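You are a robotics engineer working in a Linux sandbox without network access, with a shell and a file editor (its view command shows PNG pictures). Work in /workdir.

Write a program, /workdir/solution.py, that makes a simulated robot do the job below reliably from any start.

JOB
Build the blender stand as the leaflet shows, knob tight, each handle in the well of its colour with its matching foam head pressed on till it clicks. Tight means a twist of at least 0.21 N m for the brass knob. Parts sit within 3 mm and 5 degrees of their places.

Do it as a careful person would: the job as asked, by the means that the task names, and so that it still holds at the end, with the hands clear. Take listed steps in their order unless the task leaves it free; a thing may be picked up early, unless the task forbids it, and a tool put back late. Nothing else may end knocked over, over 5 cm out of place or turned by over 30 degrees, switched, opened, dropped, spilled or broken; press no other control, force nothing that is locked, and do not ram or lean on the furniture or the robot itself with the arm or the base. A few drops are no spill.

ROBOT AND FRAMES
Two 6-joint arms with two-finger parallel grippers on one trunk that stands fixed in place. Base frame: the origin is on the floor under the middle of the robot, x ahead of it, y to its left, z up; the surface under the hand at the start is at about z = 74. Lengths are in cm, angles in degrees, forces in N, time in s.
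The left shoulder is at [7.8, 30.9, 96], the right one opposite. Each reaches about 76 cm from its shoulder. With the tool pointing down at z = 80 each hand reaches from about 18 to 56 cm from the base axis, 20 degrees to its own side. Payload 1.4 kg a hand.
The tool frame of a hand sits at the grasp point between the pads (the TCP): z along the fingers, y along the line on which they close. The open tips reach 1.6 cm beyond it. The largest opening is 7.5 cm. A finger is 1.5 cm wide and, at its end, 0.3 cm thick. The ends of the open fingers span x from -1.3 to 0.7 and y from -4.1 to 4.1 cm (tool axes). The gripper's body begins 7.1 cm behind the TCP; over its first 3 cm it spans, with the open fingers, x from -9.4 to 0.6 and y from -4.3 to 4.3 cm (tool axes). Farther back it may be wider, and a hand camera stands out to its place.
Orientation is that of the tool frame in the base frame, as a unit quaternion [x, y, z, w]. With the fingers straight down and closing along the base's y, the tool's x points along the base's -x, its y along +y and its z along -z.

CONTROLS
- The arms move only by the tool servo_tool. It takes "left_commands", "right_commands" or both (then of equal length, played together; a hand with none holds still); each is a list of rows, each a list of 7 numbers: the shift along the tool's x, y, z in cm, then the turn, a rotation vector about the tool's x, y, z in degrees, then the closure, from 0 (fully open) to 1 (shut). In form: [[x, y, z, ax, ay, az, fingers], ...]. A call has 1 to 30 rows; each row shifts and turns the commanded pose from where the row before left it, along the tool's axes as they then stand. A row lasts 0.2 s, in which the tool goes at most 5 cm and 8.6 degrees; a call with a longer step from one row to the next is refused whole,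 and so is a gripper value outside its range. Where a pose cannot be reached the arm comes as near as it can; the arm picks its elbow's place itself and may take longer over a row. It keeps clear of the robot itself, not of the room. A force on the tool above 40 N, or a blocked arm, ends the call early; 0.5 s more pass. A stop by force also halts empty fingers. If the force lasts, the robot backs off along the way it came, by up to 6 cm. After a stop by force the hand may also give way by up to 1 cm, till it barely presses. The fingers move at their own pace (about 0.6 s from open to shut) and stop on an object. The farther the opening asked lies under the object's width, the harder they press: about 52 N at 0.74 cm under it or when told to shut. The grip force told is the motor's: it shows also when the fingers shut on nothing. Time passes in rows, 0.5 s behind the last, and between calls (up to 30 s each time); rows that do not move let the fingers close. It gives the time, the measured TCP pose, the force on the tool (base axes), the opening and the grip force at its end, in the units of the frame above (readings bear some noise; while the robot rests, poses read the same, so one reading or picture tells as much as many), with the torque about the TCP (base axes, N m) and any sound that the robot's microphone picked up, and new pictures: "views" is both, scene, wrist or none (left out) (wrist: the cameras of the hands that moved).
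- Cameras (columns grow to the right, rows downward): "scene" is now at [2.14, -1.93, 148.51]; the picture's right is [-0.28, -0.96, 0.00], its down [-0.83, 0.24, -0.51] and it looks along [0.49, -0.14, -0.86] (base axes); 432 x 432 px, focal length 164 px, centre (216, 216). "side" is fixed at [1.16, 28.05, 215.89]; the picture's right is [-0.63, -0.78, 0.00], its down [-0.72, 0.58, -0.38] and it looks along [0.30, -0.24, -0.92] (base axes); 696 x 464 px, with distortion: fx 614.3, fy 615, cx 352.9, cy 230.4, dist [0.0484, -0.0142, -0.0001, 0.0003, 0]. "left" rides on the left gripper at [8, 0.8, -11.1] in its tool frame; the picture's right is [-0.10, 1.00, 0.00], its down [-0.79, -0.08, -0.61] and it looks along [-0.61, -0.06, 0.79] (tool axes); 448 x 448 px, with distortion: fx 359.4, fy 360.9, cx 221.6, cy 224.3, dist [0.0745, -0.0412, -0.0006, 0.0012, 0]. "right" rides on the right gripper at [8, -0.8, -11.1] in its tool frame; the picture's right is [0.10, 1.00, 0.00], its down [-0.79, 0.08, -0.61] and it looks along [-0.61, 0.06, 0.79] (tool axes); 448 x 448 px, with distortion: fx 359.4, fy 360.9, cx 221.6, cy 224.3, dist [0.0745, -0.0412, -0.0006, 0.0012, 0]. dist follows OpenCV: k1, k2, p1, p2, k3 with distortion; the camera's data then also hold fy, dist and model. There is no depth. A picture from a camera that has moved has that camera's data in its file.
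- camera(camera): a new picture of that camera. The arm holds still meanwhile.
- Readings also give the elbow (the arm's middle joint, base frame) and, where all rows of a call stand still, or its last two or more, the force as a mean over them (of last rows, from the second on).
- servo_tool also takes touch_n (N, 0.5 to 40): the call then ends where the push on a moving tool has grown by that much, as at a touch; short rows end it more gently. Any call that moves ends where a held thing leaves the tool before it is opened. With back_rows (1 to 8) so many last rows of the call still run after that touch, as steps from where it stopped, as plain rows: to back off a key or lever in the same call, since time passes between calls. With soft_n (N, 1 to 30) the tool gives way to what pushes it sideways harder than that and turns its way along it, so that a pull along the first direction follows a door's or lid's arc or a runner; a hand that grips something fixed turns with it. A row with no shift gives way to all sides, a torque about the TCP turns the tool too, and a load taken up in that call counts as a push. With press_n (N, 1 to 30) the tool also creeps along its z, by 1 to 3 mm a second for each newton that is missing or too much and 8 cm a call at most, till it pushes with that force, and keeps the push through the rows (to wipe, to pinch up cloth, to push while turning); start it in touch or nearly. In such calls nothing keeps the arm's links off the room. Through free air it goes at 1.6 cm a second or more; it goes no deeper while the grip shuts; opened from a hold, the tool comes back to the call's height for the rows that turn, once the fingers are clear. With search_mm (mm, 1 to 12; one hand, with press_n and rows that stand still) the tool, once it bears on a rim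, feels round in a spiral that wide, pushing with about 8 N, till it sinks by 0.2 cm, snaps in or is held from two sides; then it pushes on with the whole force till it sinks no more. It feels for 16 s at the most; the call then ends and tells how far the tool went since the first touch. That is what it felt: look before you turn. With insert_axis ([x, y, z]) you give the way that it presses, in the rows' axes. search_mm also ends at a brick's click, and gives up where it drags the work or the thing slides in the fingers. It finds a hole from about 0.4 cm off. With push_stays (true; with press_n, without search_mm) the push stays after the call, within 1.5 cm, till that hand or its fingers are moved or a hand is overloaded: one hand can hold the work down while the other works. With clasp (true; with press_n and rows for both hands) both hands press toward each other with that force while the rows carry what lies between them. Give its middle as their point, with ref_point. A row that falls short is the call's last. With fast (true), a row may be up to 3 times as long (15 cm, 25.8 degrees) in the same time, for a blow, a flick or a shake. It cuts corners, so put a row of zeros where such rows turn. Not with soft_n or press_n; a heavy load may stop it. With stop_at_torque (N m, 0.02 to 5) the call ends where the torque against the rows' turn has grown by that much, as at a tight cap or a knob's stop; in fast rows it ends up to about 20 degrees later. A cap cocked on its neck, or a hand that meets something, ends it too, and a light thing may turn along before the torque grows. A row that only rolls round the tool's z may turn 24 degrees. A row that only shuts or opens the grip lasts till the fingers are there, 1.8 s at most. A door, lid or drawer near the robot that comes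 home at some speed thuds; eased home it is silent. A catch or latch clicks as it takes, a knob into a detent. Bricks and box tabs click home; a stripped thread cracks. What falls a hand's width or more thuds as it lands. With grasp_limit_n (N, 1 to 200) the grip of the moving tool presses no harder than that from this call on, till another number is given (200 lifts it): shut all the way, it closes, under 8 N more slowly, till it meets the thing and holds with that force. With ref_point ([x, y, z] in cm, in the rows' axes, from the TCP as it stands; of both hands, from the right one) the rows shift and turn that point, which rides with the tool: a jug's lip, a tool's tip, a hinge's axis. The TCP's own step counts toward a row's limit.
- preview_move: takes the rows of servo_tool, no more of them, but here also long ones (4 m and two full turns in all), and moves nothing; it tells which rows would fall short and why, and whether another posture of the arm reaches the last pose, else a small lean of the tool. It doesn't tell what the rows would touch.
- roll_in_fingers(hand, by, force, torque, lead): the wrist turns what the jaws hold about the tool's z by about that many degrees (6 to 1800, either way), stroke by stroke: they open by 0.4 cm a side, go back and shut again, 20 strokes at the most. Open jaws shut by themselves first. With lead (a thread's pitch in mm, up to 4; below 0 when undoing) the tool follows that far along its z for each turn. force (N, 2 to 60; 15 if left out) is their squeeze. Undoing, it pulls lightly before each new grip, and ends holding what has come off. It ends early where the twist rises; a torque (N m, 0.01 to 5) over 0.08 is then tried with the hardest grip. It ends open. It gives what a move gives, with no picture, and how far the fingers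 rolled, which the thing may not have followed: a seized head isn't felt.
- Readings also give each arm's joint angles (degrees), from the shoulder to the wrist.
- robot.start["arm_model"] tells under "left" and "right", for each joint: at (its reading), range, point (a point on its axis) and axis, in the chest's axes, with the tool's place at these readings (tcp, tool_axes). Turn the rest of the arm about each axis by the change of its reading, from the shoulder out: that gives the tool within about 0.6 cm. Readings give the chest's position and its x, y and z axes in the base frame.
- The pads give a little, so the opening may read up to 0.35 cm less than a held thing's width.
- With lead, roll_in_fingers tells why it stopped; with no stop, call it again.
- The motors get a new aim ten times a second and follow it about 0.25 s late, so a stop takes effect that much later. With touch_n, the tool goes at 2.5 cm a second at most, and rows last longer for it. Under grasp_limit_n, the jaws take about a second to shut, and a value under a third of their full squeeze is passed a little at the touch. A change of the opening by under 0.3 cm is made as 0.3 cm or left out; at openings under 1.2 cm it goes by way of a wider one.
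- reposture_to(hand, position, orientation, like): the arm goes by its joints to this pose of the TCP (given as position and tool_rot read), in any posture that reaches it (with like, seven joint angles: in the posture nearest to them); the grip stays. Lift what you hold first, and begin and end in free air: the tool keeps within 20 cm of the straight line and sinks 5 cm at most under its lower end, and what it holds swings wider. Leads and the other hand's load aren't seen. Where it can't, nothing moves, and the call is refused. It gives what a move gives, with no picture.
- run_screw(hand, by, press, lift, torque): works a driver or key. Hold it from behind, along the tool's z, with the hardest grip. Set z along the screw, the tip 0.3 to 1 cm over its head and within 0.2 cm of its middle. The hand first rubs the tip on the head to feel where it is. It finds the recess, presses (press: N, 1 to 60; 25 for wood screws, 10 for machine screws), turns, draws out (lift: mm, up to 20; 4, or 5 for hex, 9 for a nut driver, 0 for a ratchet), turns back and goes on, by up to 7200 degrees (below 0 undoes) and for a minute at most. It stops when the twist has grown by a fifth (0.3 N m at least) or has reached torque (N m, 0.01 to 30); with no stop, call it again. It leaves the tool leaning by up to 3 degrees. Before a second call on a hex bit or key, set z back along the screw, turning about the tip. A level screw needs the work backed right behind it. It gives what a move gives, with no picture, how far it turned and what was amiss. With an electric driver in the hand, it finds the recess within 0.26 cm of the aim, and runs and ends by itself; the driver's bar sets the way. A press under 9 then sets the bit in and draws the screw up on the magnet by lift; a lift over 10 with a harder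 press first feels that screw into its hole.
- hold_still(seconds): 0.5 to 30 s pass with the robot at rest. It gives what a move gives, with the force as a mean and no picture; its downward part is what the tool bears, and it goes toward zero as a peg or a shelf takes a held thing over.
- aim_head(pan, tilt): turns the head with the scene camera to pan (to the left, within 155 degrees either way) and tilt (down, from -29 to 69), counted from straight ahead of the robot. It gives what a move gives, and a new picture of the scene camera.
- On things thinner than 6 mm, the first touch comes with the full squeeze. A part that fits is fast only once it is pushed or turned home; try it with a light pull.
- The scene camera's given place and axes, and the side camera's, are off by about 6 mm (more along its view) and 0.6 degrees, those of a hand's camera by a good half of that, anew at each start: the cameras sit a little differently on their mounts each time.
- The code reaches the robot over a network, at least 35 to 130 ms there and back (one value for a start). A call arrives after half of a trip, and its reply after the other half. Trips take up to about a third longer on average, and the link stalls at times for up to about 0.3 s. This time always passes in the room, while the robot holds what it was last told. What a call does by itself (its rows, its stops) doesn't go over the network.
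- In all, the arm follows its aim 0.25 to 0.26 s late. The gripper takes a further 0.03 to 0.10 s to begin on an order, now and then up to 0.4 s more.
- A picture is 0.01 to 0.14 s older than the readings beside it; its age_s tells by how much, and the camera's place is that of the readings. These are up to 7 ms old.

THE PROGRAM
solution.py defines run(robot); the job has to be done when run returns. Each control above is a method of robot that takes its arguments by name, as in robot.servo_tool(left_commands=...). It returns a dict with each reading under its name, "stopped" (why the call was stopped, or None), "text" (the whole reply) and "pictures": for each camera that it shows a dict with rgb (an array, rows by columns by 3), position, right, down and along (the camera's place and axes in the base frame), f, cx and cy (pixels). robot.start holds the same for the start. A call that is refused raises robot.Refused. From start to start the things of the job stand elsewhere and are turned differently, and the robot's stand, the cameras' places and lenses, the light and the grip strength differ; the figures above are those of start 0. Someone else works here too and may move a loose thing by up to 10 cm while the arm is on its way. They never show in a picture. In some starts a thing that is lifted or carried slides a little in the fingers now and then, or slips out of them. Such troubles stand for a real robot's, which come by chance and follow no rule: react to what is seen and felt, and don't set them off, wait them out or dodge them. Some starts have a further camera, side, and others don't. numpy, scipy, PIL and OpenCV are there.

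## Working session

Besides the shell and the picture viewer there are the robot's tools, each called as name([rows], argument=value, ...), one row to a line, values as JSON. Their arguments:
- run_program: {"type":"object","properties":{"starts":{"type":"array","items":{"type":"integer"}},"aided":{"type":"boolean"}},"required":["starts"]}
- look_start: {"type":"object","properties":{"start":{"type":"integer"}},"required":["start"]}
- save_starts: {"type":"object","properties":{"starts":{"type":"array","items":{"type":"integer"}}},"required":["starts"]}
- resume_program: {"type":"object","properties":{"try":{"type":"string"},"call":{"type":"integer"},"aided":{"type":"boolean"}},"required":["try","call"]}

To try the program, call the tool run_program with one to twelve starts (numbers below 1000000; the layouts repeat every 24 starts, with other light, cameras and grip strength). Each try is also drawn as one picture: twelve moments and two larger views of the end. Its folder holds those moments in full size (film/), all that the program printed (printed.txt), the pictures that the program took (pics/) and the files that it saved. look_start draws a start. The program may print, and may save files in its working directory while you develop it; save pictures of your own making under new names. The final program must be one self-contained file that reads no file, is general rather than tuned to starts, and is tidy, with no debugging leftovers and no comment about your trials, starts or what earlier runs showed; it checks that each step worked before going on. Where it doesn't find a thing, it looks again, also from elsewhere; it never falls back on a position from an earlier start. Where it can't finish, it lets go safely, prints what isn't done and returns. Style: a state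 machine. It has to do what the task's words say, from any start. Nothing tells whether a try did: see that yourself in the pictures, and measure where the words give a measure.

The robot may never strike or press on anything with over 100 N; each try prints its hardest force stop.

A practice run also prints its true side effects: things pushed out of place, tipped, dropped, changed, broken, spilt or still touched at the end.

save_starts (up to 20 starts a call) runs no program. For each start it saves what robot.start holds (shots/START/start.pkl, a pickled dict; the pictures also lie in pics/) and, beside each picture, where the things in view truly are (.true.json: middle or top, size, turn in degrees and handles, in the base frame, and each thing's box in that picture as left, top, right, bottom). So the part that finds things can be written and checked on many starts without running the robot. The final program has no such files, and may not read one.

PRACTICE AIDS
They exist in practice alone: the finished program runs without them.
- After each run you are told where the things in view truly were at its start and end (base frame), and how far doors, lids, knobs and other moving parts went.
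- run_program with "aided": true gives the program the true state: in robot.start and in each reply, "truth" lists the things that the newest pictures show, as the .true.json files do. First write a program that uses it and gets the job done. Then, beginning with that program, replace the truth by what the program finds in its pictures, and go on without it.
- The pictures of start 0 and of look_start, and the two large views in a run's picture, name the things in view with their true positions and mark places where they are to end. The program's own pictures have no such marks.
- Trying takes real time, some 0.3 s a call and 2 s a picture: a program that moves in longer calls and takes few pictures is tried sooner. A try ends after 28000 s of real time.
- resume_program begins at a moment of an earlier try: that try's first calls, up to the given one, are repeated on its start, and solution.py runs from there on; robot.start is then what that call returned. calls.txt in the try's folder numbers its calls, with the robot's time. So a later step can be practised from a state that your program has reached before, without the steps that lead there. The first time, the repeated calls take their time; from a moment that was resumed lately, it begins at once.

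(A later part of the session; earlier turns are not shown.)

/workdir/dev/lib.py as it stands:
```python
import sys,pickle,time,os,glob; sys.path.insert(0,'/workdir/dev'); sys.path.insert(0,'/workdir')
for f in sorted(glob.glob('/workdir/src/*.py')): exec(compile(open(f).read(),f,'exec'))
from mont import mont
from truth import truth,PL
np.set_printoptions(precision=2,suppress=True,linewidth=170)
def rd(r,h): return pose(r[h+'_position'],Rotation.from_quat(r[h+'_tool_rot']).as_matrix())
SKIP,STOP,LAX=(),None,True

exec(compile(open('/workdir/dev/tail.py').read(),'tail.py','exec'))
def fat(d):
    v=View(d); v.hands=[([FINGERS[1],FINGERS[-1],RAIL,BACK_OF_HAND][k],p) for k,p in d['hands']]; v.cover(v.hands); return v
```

```bash
cd /workdir && cat src/i_plan.py src/j_scout.py
```

```text
# ---------------------------------------------------------------------------------------------- planning

TRAVEL_HEIGHT = 85.5  # above everything that stands loose on the table
SIGHT_ANGLE = 19.0  # from the tool's axis to the middle of what its camera sees past the fingers
GRID_STEP = 5
GRID = np.arange(-180.0, 180.0, GRID_STEP)
GRIPS = pose(rotation=attitude(GRID[None], GRID[:, None])) @ pose(-PAD)  # by tilt and yaw, about the pads' point
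PICK_ROOM, RELEASE_ROOM, PICK_RISE = 1.8, 0.9, 5.0
DETOUR = 6.0  # the cost of setting a part down and taking it anew
Pick = namedtuple("Pick", "cost arm pose grip")  # the part's pose, and the tool's pose in the part's frame


def excess(value, scale):
    return (np.maximum(value, 0) / scale) ** 2


class Planner:
    """Chooses grips, viewpoints and ways that keep clear of what is on the table."""

    def __init__(self, rig, bench):
        self.rig, self.bench = rig, bench

    def room(self, arm, angles, skip=()):
        """The room that an arm has at each of some joint angles, and the height of its lowest point."""
        other, balls = self.rig.other(arm), arm.balls()
        centres = apply(arm.kinematics.forward(angles), balls[:, :3])
        links = arm.links(angles)
        mine = np.concatenate([centres, links], 1), np.r_[balls[:, 3], [5] * links.shape[1]]
        theirs = other.balls()
        theirs = np.vstack([np.c_[apply(other.tool, theirs[:, :3]), theirs[:, 3]],
                            np.insert(other.links(other.angles), 3, 5, axis=1)])
        apart = cdist(mine[0].reshape(-1, 3), theirs[:, :3]) - theirs[:, 3]
        apart = (apart.min(1).reshape(mine[0].shape[:2]) - mine[1]).min(1)
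        room = np.minimum(self.bench.clearance(*mine, skip), np.minimum(apart - 1.5, arm.own_room(angles, balls)))
        return room, (mine[0][..., 2] - mine[1]).min(1)

    def exits(self, arm, tool):
        """Straight ways from a pose up into free air, each with its cost."""
        home, out = unit((arm.kinematics.root - tool[:3, 3]) * [1, 1, 0]), []
        least = min(1.0, arm.kinematics.solve(tool)[1] - 0.3)
        for rise, back in itertools.product((0, 3, 6, 9, 13, 17), (0, 4, 10)):
            angles, margin = arm.line(tool, shifted(tool, rise * Z + back * home))
            if margin > least:
                room, lowest = self.room(arm, angles)
                if room.min() > min(room[0] - 0.2, 1.0) and room[-1] > 1.2:
                    out.append((rise + 1.5 * back + 4 * max(TRAVEL_HEIGHT - lowest[-1], 0), angles, lowest[-1]))
        return out

    def departures(self, arm):
        """The same from where an arm is. If it is hemmed in, it goes straight up as far as it can."""
        lines = [arm.line(arm.tool, shifted(arm.tool, rise * Z)) for rise in (12, 9, 6, 3, 1)]
        angles = max(lines, key=lambda line: min(line[1], 0))[0]
        return self.exits(arm, arm.tool) or [(0, angles, self.room(arm, angles)[1][-1])]

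    def route(self, arm, goal):
        """Three stretches of joint angles to a pose: up, across and down."""
        pairs = sorted(itertools.product(self.departures(arm), self.exits(arm, goal)),
                       key=lambda pair: pair[0][0] + pair[1][0])
        high = arm.kinematics.solve(pose([34, 18 * SIDE[arm.hand], 102], attitude(-15 * SIDE[arm.hand], 25)))[0]
        for via in ([], [high]):
            for (_, up, first), (_, down, last) in pairs[:10] + pairs[10::6]:
                across = arm.spread([up[-1], *via, down[-1]], 1.5, 4)
                room, lowest = self.room(arm, across)
                if room.min() > min(room[0] - 0.1, 1.2) and lowest.min() > min(first, last, TRAVEL_HEIGHT) - 0.7:
                    return up, across, down[::-1]
        raise Trouble(f"no free way for the {arm.hand} arm")

    def viewpoints(self, arm, point, distance, slope, yaw_cost=lambda yaws: 0, hiders=(), also=()):
        """Tool poses from which an arm's camera sees a point, the best first, each with its cost.

        The slope is that of the line of sight from straight down. Points named by also have to be unhidden too.
        """
        yaws, slopes, distances = (a.ravel() for a in np.meshgrid(
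            np.arange(-150.0, 151, 7.5), np.arange(0.0, 81, 5), distance + np.array([-3, 0, 3, 6, 10, 15, 22])))
        rotations = attitude(yaws, slopes - SIGHT_ANGLE)
        reach = arm.mount[:3, 3] + distances[:, None] * (about(Y, -SIGHT_ANGLE) @ Z)
        tools = pose(point - (rotations @ reach[..., None])[..., 0], rotations)
        angles, margins = arm.kinematics.solve(tools)
        costs = (((slopes - slope) / 12) ** 2 + ((distances - distance) / 5) ** 2 + yaw_cost(yaws)
                 + excess(12 - margins, 8) + (angles[:, 4] / 70) ** 2 + (angles[:, 5] / 90) ** 2)
        order = np.flatnonzero(margins > 3)
        order, out = order[np.argsort(costs[order])], []
        for first in range(0, len(order), 120):
            batch = order[first:first + 120]
            room, lowest = self.room(arm, angles[batch])
            eyes = (tools[batch] @ arm.mount)[:, :3, 3]
            hidden = sum(np.any([shape.hides(place, spot, eyes, 0.3) for shape, place in hiders] + [room < -99], 0)
                         for spot in [point, *also])
            out += [(costs[i] + 8 * count, tools[i]) for i, count, ok in
                    zip(batch, hidden, (room > 2.5) & (lowest > TRAVEL_HEIGHT - 3)) if ok]
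            if out and min(cost for cost, _ in out) < costs[batch[-1]]:
                break
        return sorted(out, key=lambda option: option[0])

    def hold_costs(self, arm, tools, opening, rise, skip):
        """What it costs to come down by rise into each of some tool poses; infinite where it can't be done."""
        angles, margins = arm.kinematics.solve(tools)
        margins = np.minimum(margins, arm.kinematics.solve(shifted(tools, rise * Z))[1])
        costs, ok = np.full(margins.shape, np.inf), (margins > 1) & (tools[..., 2, 2] < 0.05)
        if ok.any():
            balls = hand_balls(opening)
            room = self.bench.clearance(apply(tools[ok], balls[:, :3]), balls[:, 3], skip)
            room = np.minimum(room, arm.own_room(angles[ok], balls) - 1)
            tilts = np.degrees(np.arccos(-tools[ok][:, 2, 2].clip(-1, 1)))
            costs[ok] = np.where(room > 0, excess(0.9 - room, 0.35) + excess(14 - margins[ok], 7)
                                 + excess(abs(tilts - 22) - 8, 25) + (angles[ok][:, 4] / 45) ** 2
                                 + (angles[ok][:, 5] / 75) ** 2, np.inf)
        return costs

    def seat_costs(self, arm, part, tools):
        """The same for tool poses that hold a part in its seat."""
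        drops = part.drop(tools[..., 2, 2])
        return excess(drops, 1.5) + self.hold_costs(arm, shifted(tools, drops[..., None] * Z), part.width + RELEASE_ROOM,
                                                    part.entry + 1, (part.name, *part.mates))

    def seat_table(self, arm, part):
        """The cost of seating a part for each grip on it."""
        table = self.seat_costs(arm, part, self.bench.seat(part) @ pose(part.grip * Z) @ GRIPS)
        if part.square:
            return np.tile(table.reshape(len(GRID), 4, -1).min(1), 4)
        return table.min(1, keepdims=True) + 0 * GRID

    def free_spots(self, part):
        """Some free places on the mat in easy reach."""
        points = self.bench.level(MAT_TOP + 0.5)[::3, ::3].reshape(-1, 3)
        points = points[self.bench.within_mat(points) > part.radius + 1.5]
        rooms = self.bench.clearance(points[:, None], np.zeros(1), (part.name,), False)
        spots = []
        for middle in ([33, 0], [33, 17], [33, -17]):
            costs = np.linalg.norm(points[:, :2] - middle, axis=1) + 3 * np.maximum(part.radius + 5 - rooms, 0)
            for _ in range(3):
                for spot in spots:
                    costs[np.linalg.norm(points - spot, axis=1) < 4.5] = np.inf
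                costs[rooms < part.radius + 1] = np.inf
                if np.isfinite(costs.min()):
                    spots.append(points[costs.argmin()])
        return [np.r_[spot[:2], MAT_TOP] for spot in spots]

    def detours(self, part):
        """For each arm the ways to set a part down, as (spot, slope of its axis, costs by grip tilt and yaw)."""
        arms, out = self.rig.arms, {arm: [] for arm in self.rig.arms}
        onward = {arm: self.seat_table(arm, part).min(1) for arm in arms}
        spots = self.free_spots(part)

        def tables(spot, height):
            return {arm: self.hold_costs(arm, pose(spot + height * Z) @ GRIPS, part.width + PICK_ROOM, PICK_RISE,
                                         (part.name,)) for arm in arms}

        def sloped(table, slope):
            return np.roll(table, slope // GRID_STEP, 0)

        for spot in spots:
            table = tables(spot, part.grip)
            after = DETOUR + min((table[arm].min(1) + onward[arm]).min() for arm in arms)
            for arm, lean in itertools.product(arms, range(-part.lean, part.lean + 1, GRID_STEP)):
                out[arm].append((spot, lean, sloped(table[arm], lean) + after + (lean / 10) ** 2))
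        if part.name == "disc":
            return out
        onward = {arm: np.min([onward[arm]] + [costs.min(1) for _, _, costs in out[arm]], 0) for arm in arms}
        for spot in spots[::2]:
            table = tables(spot, part.radius)
            after = 2 * DETOUR + np.min([np.roll((sloped(table[arm], slope) + onward[arm][:, None]).min(0), half)
                                         for arm in arms for slope, half in ((90, 0), (-90, len(GRID) // 2))], 0)
            for arm, slope in itertools.product(arms, (80, 90, 100, -80, -90, -100)):
                out[arm].append((spot, slope, sloped(table[arm], slope) + np.roll(after, (slope < 0) * len(GRID) // 2)
                                 + (abs(slope) != 90)))
        return out

    def pick(self, part, aside=False):
        """The best way to take a part, or None: so that it can be seated at once, or else set down for a better grip."""
        grips = pose(part.grip * Z) @ GRIPS
        skip = (part.name, *part.mates) if self.bench.over_seat(part, part.pose) else (part.name,)
        costs = [(arm, stance, self.hold_costs(arm, stance @ grips, part.width + PICK_ROOM, PICK_RISE, skip))
                 for arm in self.rig.arms for stance in part.stances()]

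        def best(onward):
            totals = [(table + onward[arm], arm, stance) for arm, stance, table in costs]
            return min((Pick(total.min(), arm, stance, grips.reshape(-1, 4, 4)[total.argmin()])
                        for total, arm, stance in totals), key=lambda choice: choice.cost)

        choice = best({arm: self.seat_table(arm, part) if part.keyed and not aside else np.inf for arm in self.rig.arms})
        if choice.cost > DETOUR + 3:
            onward = {arm: np.min([np.full(len(GRID), np.inf)] + [table.min(1) for _, _, table in ways], 0)[:, None]
                      for arm, ways in self.detours(part).items()}
            choice = min(choice, best(onward), key=lambda option: option.cost)
        return choice if np.isfinite(choice.cost) else None

    def pick_if(self, part, changes):
        """The best way to take a part if some others had other poses."""
        poses = {other: other.pose for other in changes}
        try:
            for other, place in changes.items():
                other.pose = place
            return self.pick(part)
        finally:
            for other, place in poses.items():
                other.pose = place

    def blocker(self, part):
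        """The loose part that has to be moved before another can be taken, or None."""
        options = []
        for other in self.bench.parts.values():
            if other is not part and other.pose is not None and not other.seated:
                freed = np.linalg.norm(other.middle - part.middle) < 16 and self.pick_if(part, {other: None})
                taken = freed and self.pick(other, True)
                if taken:
                    options.append((freed.cost + taken.cost, other))
        return min(options, key=lambda option: option[0])[1] if options else None

    def shut_in(self, part):
        """Whether the growing stand will be so much in the way of a part that it is better moved now."""
        if part.pose is None or self.bench.local(part.middle)[0] < 0:
            return False
        later = self.pick_if(part, {other: self.bench.seat(other) for other in self.bench.parts.values()
                                    if other is not part and other.step <= part.step})
        if later and later.cost < DETOUR + 3:
            return False
        now = self.pick(part, True)
        return now is not None and (later is None or later.cost > now.cost + 3)

    def put(self, arm, aside=False):
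        """Where to take the part in a hand: its pose there, and whether that is its seat."""
        part, held = arm.load
        places = self.bench.seat(part) @ pose(rotation=about(Z, GRID[::90 // GRID_STEP] if part.square else GRID))
        costs = self.seat_costs(arm, part, places @ inverse(held))
        best = costs.min() if part.keyed and not aside else np.inf, places[costs.argmin()], True
        if best[0] > DETOUR + 2:
            tilt = math.degrees(math.atan2(-held[0, 2], -held[2, 2]))
            row = round((tilt + 180) / GRID_STEP) % len(GRID)
            spin = about(Z, -heading(held[1, :3]) + 90)
            for spot, slope, table in self.detours(part)[arm]:
                if table[row].min() < best[0]:
                    rotation = about(Z, GRID[table[row].argmin()]) @ about(Y, slope) @ spin
                    foot = spot - rotation[:, 2] * [1, 1, 0] * part.grip + part.depth(rotation[:, 2]) * Z
                    best = table[row].min(), pose(foot, rotation), False
        if not np.isfinite(best[0]):
            raise Trouble(f"no way to put the {part.name} down")
        return best[1:]


# ---------------------------------------------------------------------------------------------- looking around

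# places to look at, in the plate's frame on an arm's own side: x, y, distance, slope of the view, its turn outward
SURVEY = ((-17, 12, 38, 20, 0), (-17, 32, 38, 20, 0), (-4, 34, 36, 25, 20), (10, 34, 36, 35, 0), (10, 16, 34, 35, 0),
          (-6, 18, 36, 25, 30))
ROUND_THE_PLATE = ((0, 0, 30, 25, 0), (0, 0, 30, 35, 45), (0, 0, 32, 60, 35), (0, 0, 30, 55, 0), (0, 0, 32, 60, -35),
                   (0, 0, 30, 35, -50))


def parking(arm):
    return pose([26, 45 * SIDE[arm.hand], 103], attitude(30 * SIDE[arm.hand], 10))


def facing(yaw, scale):
    """A cost for the yaws of a camera that should face one way."""
    return lambda yaws: (wrap(yaws - yaw) / scale) ** 2


class Scout:
    """Moves the arms through free air, and finds things with their cameras."""

    def __init__(self, rig, bench, planner):
        self.rig, self.bench, self.planner = rig, bench, planner

    def go(self, arm, goal, pace=3.0, rest=2):
        up, across, down = self.planner.route(arm, goal)
        self.rig.follow(arm, [*up[1:], *across[1:], *down[1:]], pace, rest)

    def park(self, arm):
        if np.linalg.norm(step_to(arm.tool, parking(arm))) > 5:
            self.go(arm, parking(arm), rest=0)

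    def viewpoint(self, arm, *wish):
        options = self.planner.viewpoints(arm, *wish)
        if not options:
            raise Trouble(f"no place for the {arm.hand} camera")
        return options[0][1]

    def look_at(self, arm, *wish):
        self.go(arm, self.viewpoint(arm, *wish), rest=1)
        return self.rig.look(arm)[0]

    def nearest_arm(self, point):
        return min(self.rig.arms, key=lambda arm: np.linalg.norm(arm.kinematics.root - point))

    def sweep(self, stops):
        """Pictures of places beside the plate, from one arm after the other."""
        shots = []
        for arm in self.rig.arms:
            self.park(self.rig.other(arm))
            for x, y, distance, slope, aside in stops:
                point = apply(self.bench.plate, [x, y * SIDE[arm.hand], 0])
                yaw = heading(point - arm.kinematics.root) + aside * SIDE[arm.hand]
                self.go(arm, self.viewpoint(arm, point, distance, slope, facing(yaw, 20)), rest=1)
                picture = self.rig.pictures(arm)[0]
                shots.append(Shot(arm, arm.read, arm.gap, picture))
        return shots

    def inspect(self, part, rough):
        """Two close looks at where a part should be. Gives its fitted pose, or None if it isn't there."""
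        bench, point = self.bench, apply(rough, part.height / 2 * Z)
        arm, hiders = self.nearest_arm(point), bench.hiders((part.name, "post"))
        self.park(self.rig.other(arm))
        distance = 20 + part.radius + 0.7 * part.height
        views = [self.look_at(arm, point, distance, 10, lambda yaws: 0, hiders)]
        first, along = heading(point - views[0].eye), heading(rough[:3, 2])

        def yaw_cost(yaws):
            if part.square and slope_of(rough) > 30:
                return (wrap(yaws - along, 180) / 20) ** 2
            return excess(45 - abs(wrap(yaws - first)), 20)

        views.append(self.look_at(arm, point, distance, 50, yaw_cost, hiders))
        clean = unexplained(bench, views, part)
        options = [(0, rough[:3, 3], rough[:3, 2]), polish(bench, clean, part, rough[:3, 3], rough[:3, 2], (0.3, 0.25, 0.15)),
                   search_at(bench, clean, part, point, [0])]
        if slopes_of(part) and max(option[0] for option in options) < 0.85:
            options += [search_at(bench, clean, part, point, [slope]) for slope in slopes_of(part)]
        fits = [measure(bench, views, part, pose(foot, swing(Z, axis))) for _, foot, axis in options]
        scores = [likeness(clean, part, found.pose[None, :3, 3], found.pose[None, :3, 2])[0] for found in fits]
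        found, score = max(zip(fits, scores), key=lambda pair: pair[0].share + pair[1])
        log("inspect", part.name, found.pose[:3, 3], "slope", slope_of(found.pose), "yaw", heading(found.pose[:3, 0]), "share", found.share, found.count, "like", score, [slope_of(f.pose) for f in fits], [f.share + s for f, s in zip(fits, scores)])  # dev
        show("inspect", views, part.shape, found.pose)  # dev
        if part.reversible and not bench.over_seat(part, found.pose) and not bore_seen(views, part, found.pose):
            return None
        return found.pose if found.share > 0.5 and score > 0.4 else None

    def anchored_views(self, arms, point, hiders=()):
        """Pictures from some hands, set right by the stand near a point, and how many pixels each may still be off."""
        views = self.rig.look(*arms)
        return views, [anchor(self.bench, view, point, hiders) for view in views]

    def witness(self, part):
        """Whether a part is seen in its seat from the side, by one hand's camera or else by the other's."""
        point = apply(self.bench.seat(part), part.grip * Z)
        hiders = self.bench.hiders((part.name, *part.mates))
        for arm in sorted(self.rig.arms, key=lambda arm: np.linalg.norm(arm.kinematics.root - point)):
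            self.park(self.rig.other(arm))
            self.go(arm, self.viewpoint(arm, point, 28, 62, lambda yaws: 0, hiders))
            if confirm(self.bench, *self.anchored_views([arm], point), part):
                return True
        return False

    def hunt(self, part, near):
        """Looks for a part round a place, then on the whole table. Gives its fitted pose, or None."""
        if near is not None:
            arm = self.nearest_arm(near)
            self.park(self.rig.other(arm))
            ahead = heading(near - arm.kinematics.root)
            views = [self.look_at(arm, np.r_[near[:2], MAT_TOP], 42, 25, facing(ahead + aside, 25)) for aside in (-45, 0, 45)]
            found = self.verify(part, views, near, 2)
            if found is not None:
                return found
        return self.verify(part, [view_of(shot) for shot in self.sweep(SURVEY + ROUND_THE_PLATE[:1])], None, 4)

    def verify(self, part, views, near, count):
        """Inspects the likeliest places of a part in some pictures."""
        tried = []
        for score, rough in search(self.bench, unexplained(self.bench, views, part), part, near):
            if score > 0.3 and len(tried) < count and all(np.linalg.norm(rough[:3, 3] - spot) > 2 for spot in tried):
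                log("seek", score, rough[:3, 3], slope_of(rough))  # dev
                tried.append(rough[:3, 3])
                found = self.inspect(part, rough)
                if found is not None:
                    return found
        return None
```

```bash
cd /workdir && cat src/j_seat.py src/k_job.py
```

```text
# ---------------------------------------------------------------------------------------------- putting a part in

FLEX = 0.022  # cm that the hand gives, unseen by the joints, for each newton
PITCH, TIGHT = 0.1, 0.28  # of the stud: cm a turn, and the twist in N m to which the knob is turned
PECKS = ((0, 0, 0), (1, 0, 0), (-1, 0, 0), (0, 1, 2), (0, -1, -2), (0, 0, 0), (1.5, 1, -3), (-1.5, 1, 3), (1.5, -1, 3),
         (-1.5, -1, -3))  # where to try a mouth: ahead, to the left (in steps of PECK) and twisted
PECK = 0.12


class Fitter:
    """Guides the part in one hand into its place, while the other hand's camera looks on."""

    def __init__(self, scout, arm, place):
        self.scout, self.rig, self.bench, self.arm, self.place = scout, scout.rig, scout.bench, arm, place
        self.part, self.aside = arm.load.part, pose()

    def tool_for(self, rise):
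        """The tool's pose that holds the part so high above its place."""
        return shifted(self.place @ self.aside, rise * Z) @ inverse(self.arm.load.pose)

    def rise(self):
        return (self.arm.tool @ self.arm.load.pose)[2, 3] - self.place[2, 3] + FLEX * max(self.arm.force[2] - 2, 0)

    def call_observer(self):
        """Brings the other hand's camera to look at the mouth of the place, across this hand's line of sight."""
        arm, part = self.arm, self.part
        observer, mouth = self.rig.other(arm), self.place[:3, 3] + part.entry * Z
        ahead = heading(mouth - (arm.tool @ arm.mount)[:3, 3])
        hiders = hand_shapes(self.tool_for(part.entry), arm.gap) + self.bench.hiders(("post", *part.mates))
        viewpoint = self.scout.viewpoint(observer, mouth, 27, 68, lambda yaws: excess(abs(abs(wrap(yaws - ahead)) - 90) - 15, 18),
                                         hiders, [mouth + 0.8 * Z])
        log("observer", wrap(heading(mouth - (viewpoint @ observer.mount)[:3, 3]) - ahead), (viewpoint @ observer.mount)[:3, 3] - mouth)  # dev
        self.scout.go(observer, viewpoint)

    def sight(self):
        """Looks at the held part and the stand, and notes how the part is held."""
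        arm, part, bench = self.arm, self.part, self.bench
        held = (part.shape, arm.tool @ arm.load.pose)
        views, slack = self.scout.anchored_views([arm, self.rig.other(arm)], self.place[:3, 3] + part.entry * Z, [held])
        if part.kind == "head":
            handle = bench.parts[part.mates[0]]
            found = fit([(view, hiders + [held]) for view, hiders in sights_of(bench, views, handle)], handle.shape,
                        handle.pose, bench.seat(handle), [0.05, 0.05, 0.1, 1.5, 1.5, 0.01], (6, 4, 2.5, 2), slack)
            log("  handle", step_to(bench.seat(handle), found.pose), found.share, found.count)  # dev
            if found.share > 0.4:
                handle.pose = found.pose
                self.place[:3, 3] = apply(handle.pose, COLLAR_TOP * Z)
        was = arm.tool @ arm.load.pose  # dev
        found = measure_held(bench, arm, views, [0.3, 0.3, 0.3, 3, 4, 3], slack)
        show("sight", views, part.shape, found.pose, bench.hiders())  # dev
        log("  sight: change", step_to(was, found.pose), "share", found.share, found.count, "at", step_to(self.place, found.pose), slack)  # dev

    def lower(self, rise, step, limit=np.inf, learn=0.3):
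        """Lowers the part in steps to a height above its place; tells whether it got there without pushing too hard."""
        arm, start, foot = self.arm, self.rise(), self.arm.load.pose[:3, 3]
        for height in np.linspace(start, rise, math.ceil(abs(start - rise) / step) + 1)[1:]:
            self.rig.steer(arm, self.tool_for(height), foot, 0)
            log("   to %.2f" % height, step_to(shifted(self.place, height * Z), arm.tool @ arm.load.pose), "F", arm.force, "T", arm.torque, "rise", self.rise())  # dev
            if arm.force[2] > limit:
                return False
            if arm.force[2] < 4:
                arm.learn(self.tool_for(height), foot, learn)
        return True

    def enter(self, mouth, depth, limit):
        """Takes the part from above a mouth to a depth in it. Where it is held up there, it tries a little aside."""
        ahead = about(Z, heading(self.place[:3, 3] - self.arm.kinematics.root) - heading(self.place[:3, 0]))
        for count, (x, y, twist) in enumerate(PECKS):
            if self.rise() < mouth - depth:
                self.aside = pose(self.aside[:3, 3] / 2)
                return
            self.aside = pose(ahead @ [x * PECK, y * PECK, 0], about(Z, twist * self.part.square))
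            if count:
                log("  PECK", count)  # dev
                self.lower(mouth + 0.8, 0.6)
                if not (x or y):
                    self.sight()
            if self.lower(mouth + 0.3, 0.3, limit):
                self.lower(mouth - depth - 0.6, 0.25, limit)
        if self.rise() > mouth - depth:
            raise Trouble(f"the {self.part.name} doesn't go into its place")

    def slide_on(self):
        """Takes a part with a square bore down the post."""
        self.enter(POST_TOP - self.part.seat[2], 0.7, 11)
        drop = self.part.drop(self.arm.tool[2, 2])
        self.lower(drop if drop else -0.3, 0.6, 12, 0.15)

    def sink(self):
        """Takes a handle through its hole in the disc and into its well."""
        self.enter(self.part.entry, 0.7, 7)
        self.lower(WELL_DEPTH + 0.8, 0.6, 9, 0.15)
        self.enter(WELL_DEPTH, 0.33, 7)
        self.lower(-0.6, 0.3, 6)

    def press_on(self):
        """Sets a head on its pin and presses till it clicks."""
        arm, rig = self.arm, self.rig
        self.lower(-0.4, 0.25, 5)
        self.sight()  # dev
        rig.said, base = "", arm.aim
        for force in (4, 8, 12, 16, 20, 25, 30):
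            rig.play(arm, arm.spread([arm.aim, base + arm.push(force)], 0.3, 1.5)[1:])
            log("   press", force, step_to(self.place, arm.tool @ arm.load.pose), "F", arm.force, "T", arm.torque, "gap", arm.gap, "rise", self.rise())  # dev
            if "click" in rig.said:
                break
        rig.play(arm, arm.spread([arm.aim, base], 0.3, 1.5)[1:])
        self.sight()  # dev


class Turner:
    """Turns the knob on its stud, stroke by stroke."""

    def __init__(self, rig, planner, arm, tool):
        self.rig, self.arm, self.part = rig, arm, planner.bench.parts["knob"]
        self.axis, self.tool, self.yaw, self.turned = planner.bench.seat(self.part)[:3, 3], tool, 0.0, 0.0
        yaws = np.arange(-60.0, 61, 5)
        tools = self.tools(yaws)
        free = planner.hold_costs(arm, tools, self.part.width + RELEASE_ROOM, 0, ("knob", *self.part.mates)) < 7
        blocked = np.r_[-65, yaws[~free & (yaws != 0)], 65]
        self.end, self.start = blocked[blocked < 0].max() + 5, blocked[blocked > 0].min() - 5
        log("  turner", self.start, self.end)  # dev
        if self.start - self.end < 10:
            raise Trouble("no room to turn the knob")

    def tools(self, yaws):
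        return pose(self.axis - self.turned / 360 * PITCH * Z, about(Z, yaws)) @ pose(-self.axis) @ self.tool

    def swing(self, yaw, step, **options):
        yaws = np.linspace(self.yaw, yaw, math.ceil(abs(yaw - self.yaw) / step) + 2)[1:]
        knots = self.arm.spread([self.arm.angles, *self.arm.kinematics.solve(self.tools(yaws))[0]], 1.0, step)
        try:
            self.rig.play(self.arm, self.arm.aims_for(knots[1:]), **options)
        finally:
            self.yaw = turn_of(self.arm.tool[:3, :3] @ self.tool[:3, :3].T)[2]

    def regrip(self, force):
        self.rig.grip(self.arm, self.part.width + RELEASE_ROOM, rows=1)
        self.swing(self.start, 7)
        self.arm.learn(self.tools(self.start), PAD, 0.3)
        self.rig.steer(self.arm, self.tools(self.start))
        self.rig.grip(self.arm, 0, force, rows=1)

    def stroke(self, step, torque):
        """Turns on till the stroke ends; tells whether the twist has grown by a torque before that."""
        start, tight = self.yaw, False
        try:
            self.swing(self.end, step, stop_at_torque=torque)
        except Stopped as stop:
            if "torque" not in str(stop):
                raise
            tight = True
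        self.turned += start - self.yaw
        log("  stroke", self.turned, tight, "T", self.arm.torque, "F", self.arm.force, "miss", step_to(self.tools(self.yaw), self.arm.tool), "gap", self.arm.gap)  # dev
        return tight

    def tighten(self):
        """Runs the knob down with a light grip. It is tight when two more strokes with the hardest grip end early."""
        stops = 0
        self.rig.grip(self.arm, 0, LIGHT_GRIP, rows=1)
        while self.turned < 12 * 360:
            stops = stops + 1 if (self.stroke(3, TIGHT) if stops else self.stroke(6, 0.2)) else 0
            if stops == 3:
                return
            self.regrip(FULL_GRIP if stops else LIGHT_GRIP)
        raise Trouble("the knob doesn't get tight")


# ---------------------------------------------------------------------------------------------- the job

PATIENCE = 8  # troubles and detours with one part before it is given up


class Job:
    """The state machine. Each state is a method that returns the next one."""

    def __init__(self, robot):
        self.robot, self.rig = robot, Rig(robot)
        self.bench = self.planner = self.scout = None
        self.part = self.choice = self.arm = self.fitter = None
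        self.aside, self.shut_in = False, []  # whether the part is only to be set down elsewhere; others that are
        self.troubles, self.reviews = Counter(), 0

    def run(self):
        state = self.survey
        while state:
            log("--", state.__name__, self.part.name if self.part else "")  # dev
            try:
                state = state()
            except (Trouble, ArithmeticError, ValueError, LookupError, cv2.error) as trouble:
                print(f"Trouble: {trouble}.")
                if not isinstance(trouble, Trouble): log("CRASH", traceback.format_exc())  # dev
                self.troubles[self.part] += 1
                state = self.recover if self.troubles[self.part] < PATIENCE + 3 else self.finish

    # ------------------------------------------------------------------ finding things

    def survey(self):
        """Finds the plate, calibrates the arms on it and maps the table."""
        for arm in self.rig.arms:
            self.rig.follow(arm, [arm.kinematics.solve(parking(arm))[0]], rest=0)
        scene = View(self.robot.aim_head(pan=0, tilt=55)["pictures"]["scene"])
        rough, _ = spot_plate(scene, (25, -35), (75, 35))
        bench = self.bench = Bench(rough)
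        self.planner = Planner(self.rig, bench)
        self.scout = Scout(self.rig, bench, self.planner)
        shots = self.scout.sweep(SURVEY + ROUND_THE_PLATE)
        sightings = [(shot, *seen) for shot in shots for seen in [sight_plate(shot, rough)] if seen]
        bench.plate = calibrate(self.rig.arms, sightings, rough)
        log("plate", self.bench.plate[:3, 3], heading(self.bench.plate[:3, 0]), len(sightings), [a.offsets for a in self.rig.arms])  # dev
        take_stock(bench, [view_of(shot) for shot in shots])
        self.shut_in = [part for part in bench.parts.values() if self.planner.shut_in(part)]
        log("shut in", [part.name for part in self.shut_in])  # dev
        return self.choose

    def choose(self):
        """The next part of the leaflet's first open step: far seats first, and what gave trouble last."""
        todo = [part for part in self.bench.parts.values() if not part.seated]
        if not todo:
            return self.review
        self.shut_in = [part for part in self.shut_in if self.troubles[part] < 3]
        part = min(self.shut_in or todo, key=lambda p: (p.step, self.troubles[p] // 3, -self.bench.seat(p)[0, 3]))
        self.part, self.aside, self.fitter = part, bool(self.shut_in), None
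        if self.part.name in SKIP: self.part.seated = True; return self.choose  # dev
        if self.part.kind == STOP: return None  # dev
        return self.locate if self.troubles[part] < PATIENCE else self.finish

    def locate(self):
        part = self.part
        found = None if part.pose is None else self.scout.inspect(part, part.pose)
        if found is None:
            part.lose()
            found = self.scout.hunt(part, part.last_seen)
        if found is None:
            self.troubles[part] += 1
            raise Trouble(f"the {part.name} is nowhere to be seen")
        part.pose, part.keyed = found, not part.square or slope_of(found) < 25
        return self.plan

    def plan(self):
        """Chooses the arm and the grip. Where there is none, a part that is in the way is moved first."""
        self.choice = self.planner.pick(self.part, self.aside)
        if self.choice is not None:
            return self.approach
        blocker = None if self.aside else self.planner.blocker(self.part)
        if blocker is None:
            raise Trouble(f"no way to take the {self.part.name}")
        self.part, self.aside = blocker, True
        return self.locate

    # ------------------------------------------------------------------ taking a part

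    def approach(self):
        part, choice = self.part, self.choice
        arm, part.pose = choice.arm, choice.pose
        self.arm = arm
        log("pick", arm.hand, "cost", choice.cost, "angles", arm.kinematics.solve(choice.pose @ choice.grip)[0], "tilt", angle_between((choice.pose @ choice.grip)[:3, 2], -Z))  # dev
        self.scout.park(self.rig.other(arm))
        self.rig.grip(arm, part.width + PICK_ROOM, rows=0)
        self.scout.go(arm, shifted(part.pose @ choice.grip, PICK_RISE * Z))
        views = self.rig.look(arm)
        found = fit(sights_of(self.bench, views, part), part.known_shape, part.pose, pose(part.middle),
                    [0.2, 0.2, 0.05, 0.5, 0.5, 0.5], (10, 6, 3, 2))
        log("hover", found.pose[:3, 3] - part.pose[:3, 3], "share", found.share, found.count)  # dev
        show("hover", views, part.shape, found.pose)  # dev
        if found.share < 0.45:
            raise Trouble(f"the {part.name} isn't where it was")
        part.pose = found.pose
        return self.grasp

    def grasp(self):
        part, arm, rig = self.part, self.arm, self.rig
        place, tool = part.pose, part.pose @ self.choice.grip
        rig.straight(arm, shifted(tool, 1.2 * Z))
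        rig.steer(arm, shifted(tool, 0.6 * Z))
        rig.steer(arm, tool)
        before = arm.tool  # dev
        rig.grip(arm, 0)
        log("grasp: miss", step_to(before, tool), "gap", arm.gap, "of", part.width, "force", arm.force, "moved", step_to(before, arm.tool))  # dev
        if not part.fills(arm.gap):
            raise Trouble(f"the fingers missed the {part.name}")
        arm.load = Load(part, inverse(arm.tool) @ place)
        part.lose()
        if self.bench.over_seat(part, place):
            seat = self.bench.seat(part)
            spin = heading(place[:3, 0]) - heading(seat[:3, 0])
            self.fitter = Fitter(self.scout, arm, seat @ pose(rotation=about(Z, spin - wrap(spin, 90) * part.square)))
            return self.align
        rig.straight(arm, shifted(arm.tool, PICK_RISE * Z))
        return self.heft

    def heft(self):
        """Sees how the part lies in the fingers."""
        views = self.rig.look(self.arm)
        was = self.arm.tool @ self.arm.load.pose  # dev
        found = measure_held(self.bench, self.arm, views, [0.15, 0.15, 0.15, 2, 3, 2])
        log("held", step_to(was, found.pose), "share", found.share, found.count, "gap", self.arm.gap)  # dev
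        show("held", views, self.part.shape, found.pose)  # dev
        return self.carry

    def carry(self):
        part, arm, bench = self.part, self.arm, self.bench
        place, to_seat = self.planner.put(arm, self.aside)
        if to_seat and part.kind == "handle":
            holes = apply(bench.parts["disc"].pose, [well(colour) for colour in COLOURS])
            place[:2, 3] = (place[:2, 3] + holes[cdist(holes, [place[:3, 3]]).argmin(), :2]) / 2
        fitter = Fitter(self.scout, arm, place)
        log("put", to_seat, place[:3, 3], "slope", slope_of(place), "angles", arm.kinematics.solve(fitter.tool_for(0))[0], "tilt", angle_between(fitter.tool_for(0)[:3, 2], -Z))  # dev
        self.scout.park(self.rig.other(arm))
        self.scout.go(arm, fitter.tool_for(part.entry + 2 if to_seat else 4), pace=2.0)
        self.fitter = fitter
        return self.align if to_seat else self.set_down

    def set_down(self):
        """Puts the part on the mat, to take it anew."""
        self.fitter.lower(-0.4, 0.4, 6)
        self.part.pose = self.arm.tool @ self.arm.load.pose
        self.let_go(PICK_RISE)
        self.troubles[self.part] += 1
        self.shut_in = [part for part in self.shut_in if part is not self.part]
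        return self.choose

    # ------------------------------------------------------------------ putting it in

    def align(self):
        part, fitter = self.part, self.fitter
        fitter.call_observer()
        for rise in (1.4, 0.5):
            if fitter.rise() > part.entry + rise:
                fitter.lower(part.entry + rise, 0.3, 12)
            fitter.sight()
        return {"knob": self.screw_on, "head": self.press_on}.get(part.kind, self.insert)

    def insert(self):
        if self.part.square:
            self.fitter.slide_on()
        else:
            self.fitter.sink()
        return self.release

    def screw_on(self):
        fitter = self.fitter
        fitter.enter(self.part.entry, 0.2, 5)
        fitter.aside = pose()
        self.scout.park(self.rig.other(self.arm))
        Turner(self.rig, self.planner, self.arm, fitter.tool_for(fitter.rise() - 0.1)).tighten()
        return self.release

    def press_on(self):
        self.fitter.press_on()
        return self.release

    def let_go(self, rise):
        arm = self.arm
        self.rig.grip(arm, self.part.width + RELEASE_ROOM)
        arm.load = None
        self.rig.straight(arm, shifted(arm.tool, rise * Z))

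    def release(self):
        part = self.part
        top = STUD_TOP - part.seat[2] if part.square else part.height
        rise, part.pose = self.fitter.rise(), self.fitter.place
        self.let_go(max(top + 1.8 - part.grip - rise, 2))
        return self.check

    def check(self):
        part = self.part
        views, slack = self.scout.anchored_views(self.rig.arms, apply(part.pose, part.grip * Z))
        part.seated = confirm(self.bench, views, slack, part) or self.scout.witness(part)
        if not part.seated:
            raise Trouble(f"the {part.name} isn't in its place")
        return self.choose

    # ------------------------------------------------------------------ troubles and the end

    def recover(self):
        """Goes on with a part that is still in the hand, or sets it down for a new grip; else starts that part anew."""
        part, arm, fitter = self.part, self.arm, self.fitter
        if part is None:
            return self.survey
        if arm is None or arm.load is None:
            return self.open_up
        self.fitter = None
        if not part.fills(arm.gap):
            arm.load, part.last_seen = None, apply(arm.tool, PAD)
            return self.open_up
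        if fitter and part.fastens and fitter.rise() < part.entry - 0.3 or self.troubles[part] > PATIENCE + 1:
            part.pose = arm.tool @ arm.load.pose
            self.let_go(3)
            return self.choose
        self.rig.straight(arm, fitter.tool_for(part.entry + 2) if fitter else shifted(arm.tool, Z))
        self.aside = self.aside or self.troubles[part] % 2 == 0
        return self.carry if self.aside else self.heft

    def open_up(self):
        if self.arm is not None and self.arm.closure == 1:
            self.rig.grip(self.arm, self.part.width + RELEASE_ROOM)
        return self.choose

    def review(self):
        """Looks the finished stand over from both sides."""
        self.reviews += 1
        views, slack, middle = [], [], self.bench.plate[:3, 3] + 7 * Z
        for arm in self.rig.arms:
            self.scout.park(self.rig.other(arm))
            for aside in (-35, 35):
                yaw = heading(middle - arm.kinematics.root) + aside
                self.scout.go(arm, self.scout.viewpoint(arm, middle, 34, 62, facing(yaw, 15)))
                seen = self.scout.anchored_views([arm], middle)
                views, slack = views + seen[0], slack + seen[1]
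        for part in self.bench.parts.values():
            if part.name != "spacer":
                part.seated = confirm(self.bench, views, slack, part) or self.scout.witness(part)
        done = all(part.seated for part in self.bench.parts.values())
        return self.finish if done or self.reviews > 2 else self.choose

    def finish(self):
        """Takes both hands clear and tells how things stand."""
        for arm in self.rig.arms if self.scout else ():
            try:
                if arm.closure == 1:
                    self.rig.grip(arm, arm.gap + RELEASE_ROOM)
                    arm.load = None
                self.scout.park(arm)
            except Trouble as trouble:
                print(f"Trouble: {trouble}.")
        undone = [part.name for part in (self.bench.parts if self.bench else all_parts()).values() if not part.seated]
        print(f"Not done: {', '.join(undone)}." if undone else "The stand is built.")


def run(robot):
    Job(robot).run()
```

```bash
cd /workdir && cat lg.sh && cat dev/tail.py && cat dev/rp.py && cat dev/ed.py && ls runs/016_start0 | head -30 && ls runs
```

```text
#!/bin/bash
# lg.sh RUN first last [all]
awk -v a=$2 -v b=$3 '$1>=a && $1<=b' runs/$1/log.txt | if [ -z "$4" ]; then grep -v "^ *[0-9]* *to \|-- \|^ *[0-9]* found"; else cat; fi | cut -c1-${W:-190}


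import pickle, os, re, time, traceback
np.set_printoptions(precision=2, suppress=True, linewidth=200)
DEV = {"n": 0, "t0": time.process_time(), "show": None}
def _f(a):
    if isinstance(a, (float, np.floating)): return "%.2f" % a
    if isinstance(a, (list, tuple)): return "[" + " ".join(_f(x) for x in a) + "]"
    if isinstance(a, np.ndarray): return "[" + " ".join(_f(float(x)) for x in a.ravel()) + "]"
    return str(a)
def log(*a):
    if DEV.get("file"): print("%4d" % DEV["n"], *map(_f, a), file=DEV["file"], flush=True)
    else: print("%4d" % DEV["n"], *map(_f, a))
def show(tag, views, shape, place, others=()):
    if DEV["show"]: DEV["show"](tag, views, shape, place, others)
class Recorder:
    def __init__(s, robot):
        s.robot, s.start, s.Refused, s.log = robot, robot.start, robot.Refused, []
        s.keep("start", {}, robot.start)
    def keep(s, name, kw, r):
        r = dict(r); r["pictures"] = {c: {k: v for k, v in p.items() if k != "rgb"} for c, p in (r.get("pictures") or {}).items()}
        s.log.append((name, kw, r))
    def __getattr__(s, name):
        def call(**kw):
            r = getattr(s.robot, name)(**kw); DEV["n"] += 1; s.keep(name, kw, r)
            extra = [l for l in r["text"].split("\n") if not re.match(r"(t:|left|right|chest|head pan)", l)]
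            if extra or r["stopped"]: log("   TEXT", r["stopped"], extra)
            return r
        return call
def run(robot):
    rec = Recorder(robot); DEV["file"] = open("log.txt", "w")
    import builtins; globals()["print"] = lambda *a, **k: builtins.print(*a, **k) if k else log("PRINT", *a)
    try:
        job = Job(rec); DEV["job"] = job; job.run()
    except Exception:
        log("CRASH", traceback.format_exc()); builtins.print("CRASH")
    finally:
        log("cpu", time.process_time() - DEV["t0"], "sim", rec.log[-1][2]["t"])
        pickle.dump(rec.log, open("log.pkl", "wb"))
from replay import *
import lib
a=sys.argv; replay('/workdir/runs/'+a[1],int(a[2]),int(a[3]),a[4].split(',') if len(a)>4 else None,quiet=True)
def edit(p,*pairs):
    p='/workdir/src/'+p; s=open(p).read()
    for a,b in zip(pairs[::2],pairs[1::2]):
        if isinstance(a,tuple):
            assert s.count(a[0])==1,(p,s.count(a[0]),a); i=s.index(a[0]); j=s.index(a[1],i+1) if a[1] else len(s); s=s[:i]+b+s[j:]
        else:
            assert s.count(a)==1,(p,s.count(a),a); s=s.replace(a,b)
    open(p,'w').write(s)
calls.txt
film
film.png
log.pkl
log.txt
pics
printed.txt
solution.py
003_start0
004_start0
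005_start0
006_start13
006_start22
006_start8
007_start0
008_start0
008_start1
008_start10
008_start11
008_start12
008_start14
008_start16
008_start17
008_start2
008_start3
008_start4
008_start8
009_start3
009_start4
010_start3
011_start3
012_start3
012_start8
013_start3
013_start7
014_start3
014_start7
015_start13
015_start18
015_start20
015_start3
015_start7
015_start9
016_start0
016_start13
016_start18
016_start20
016_start4
016_start9
```

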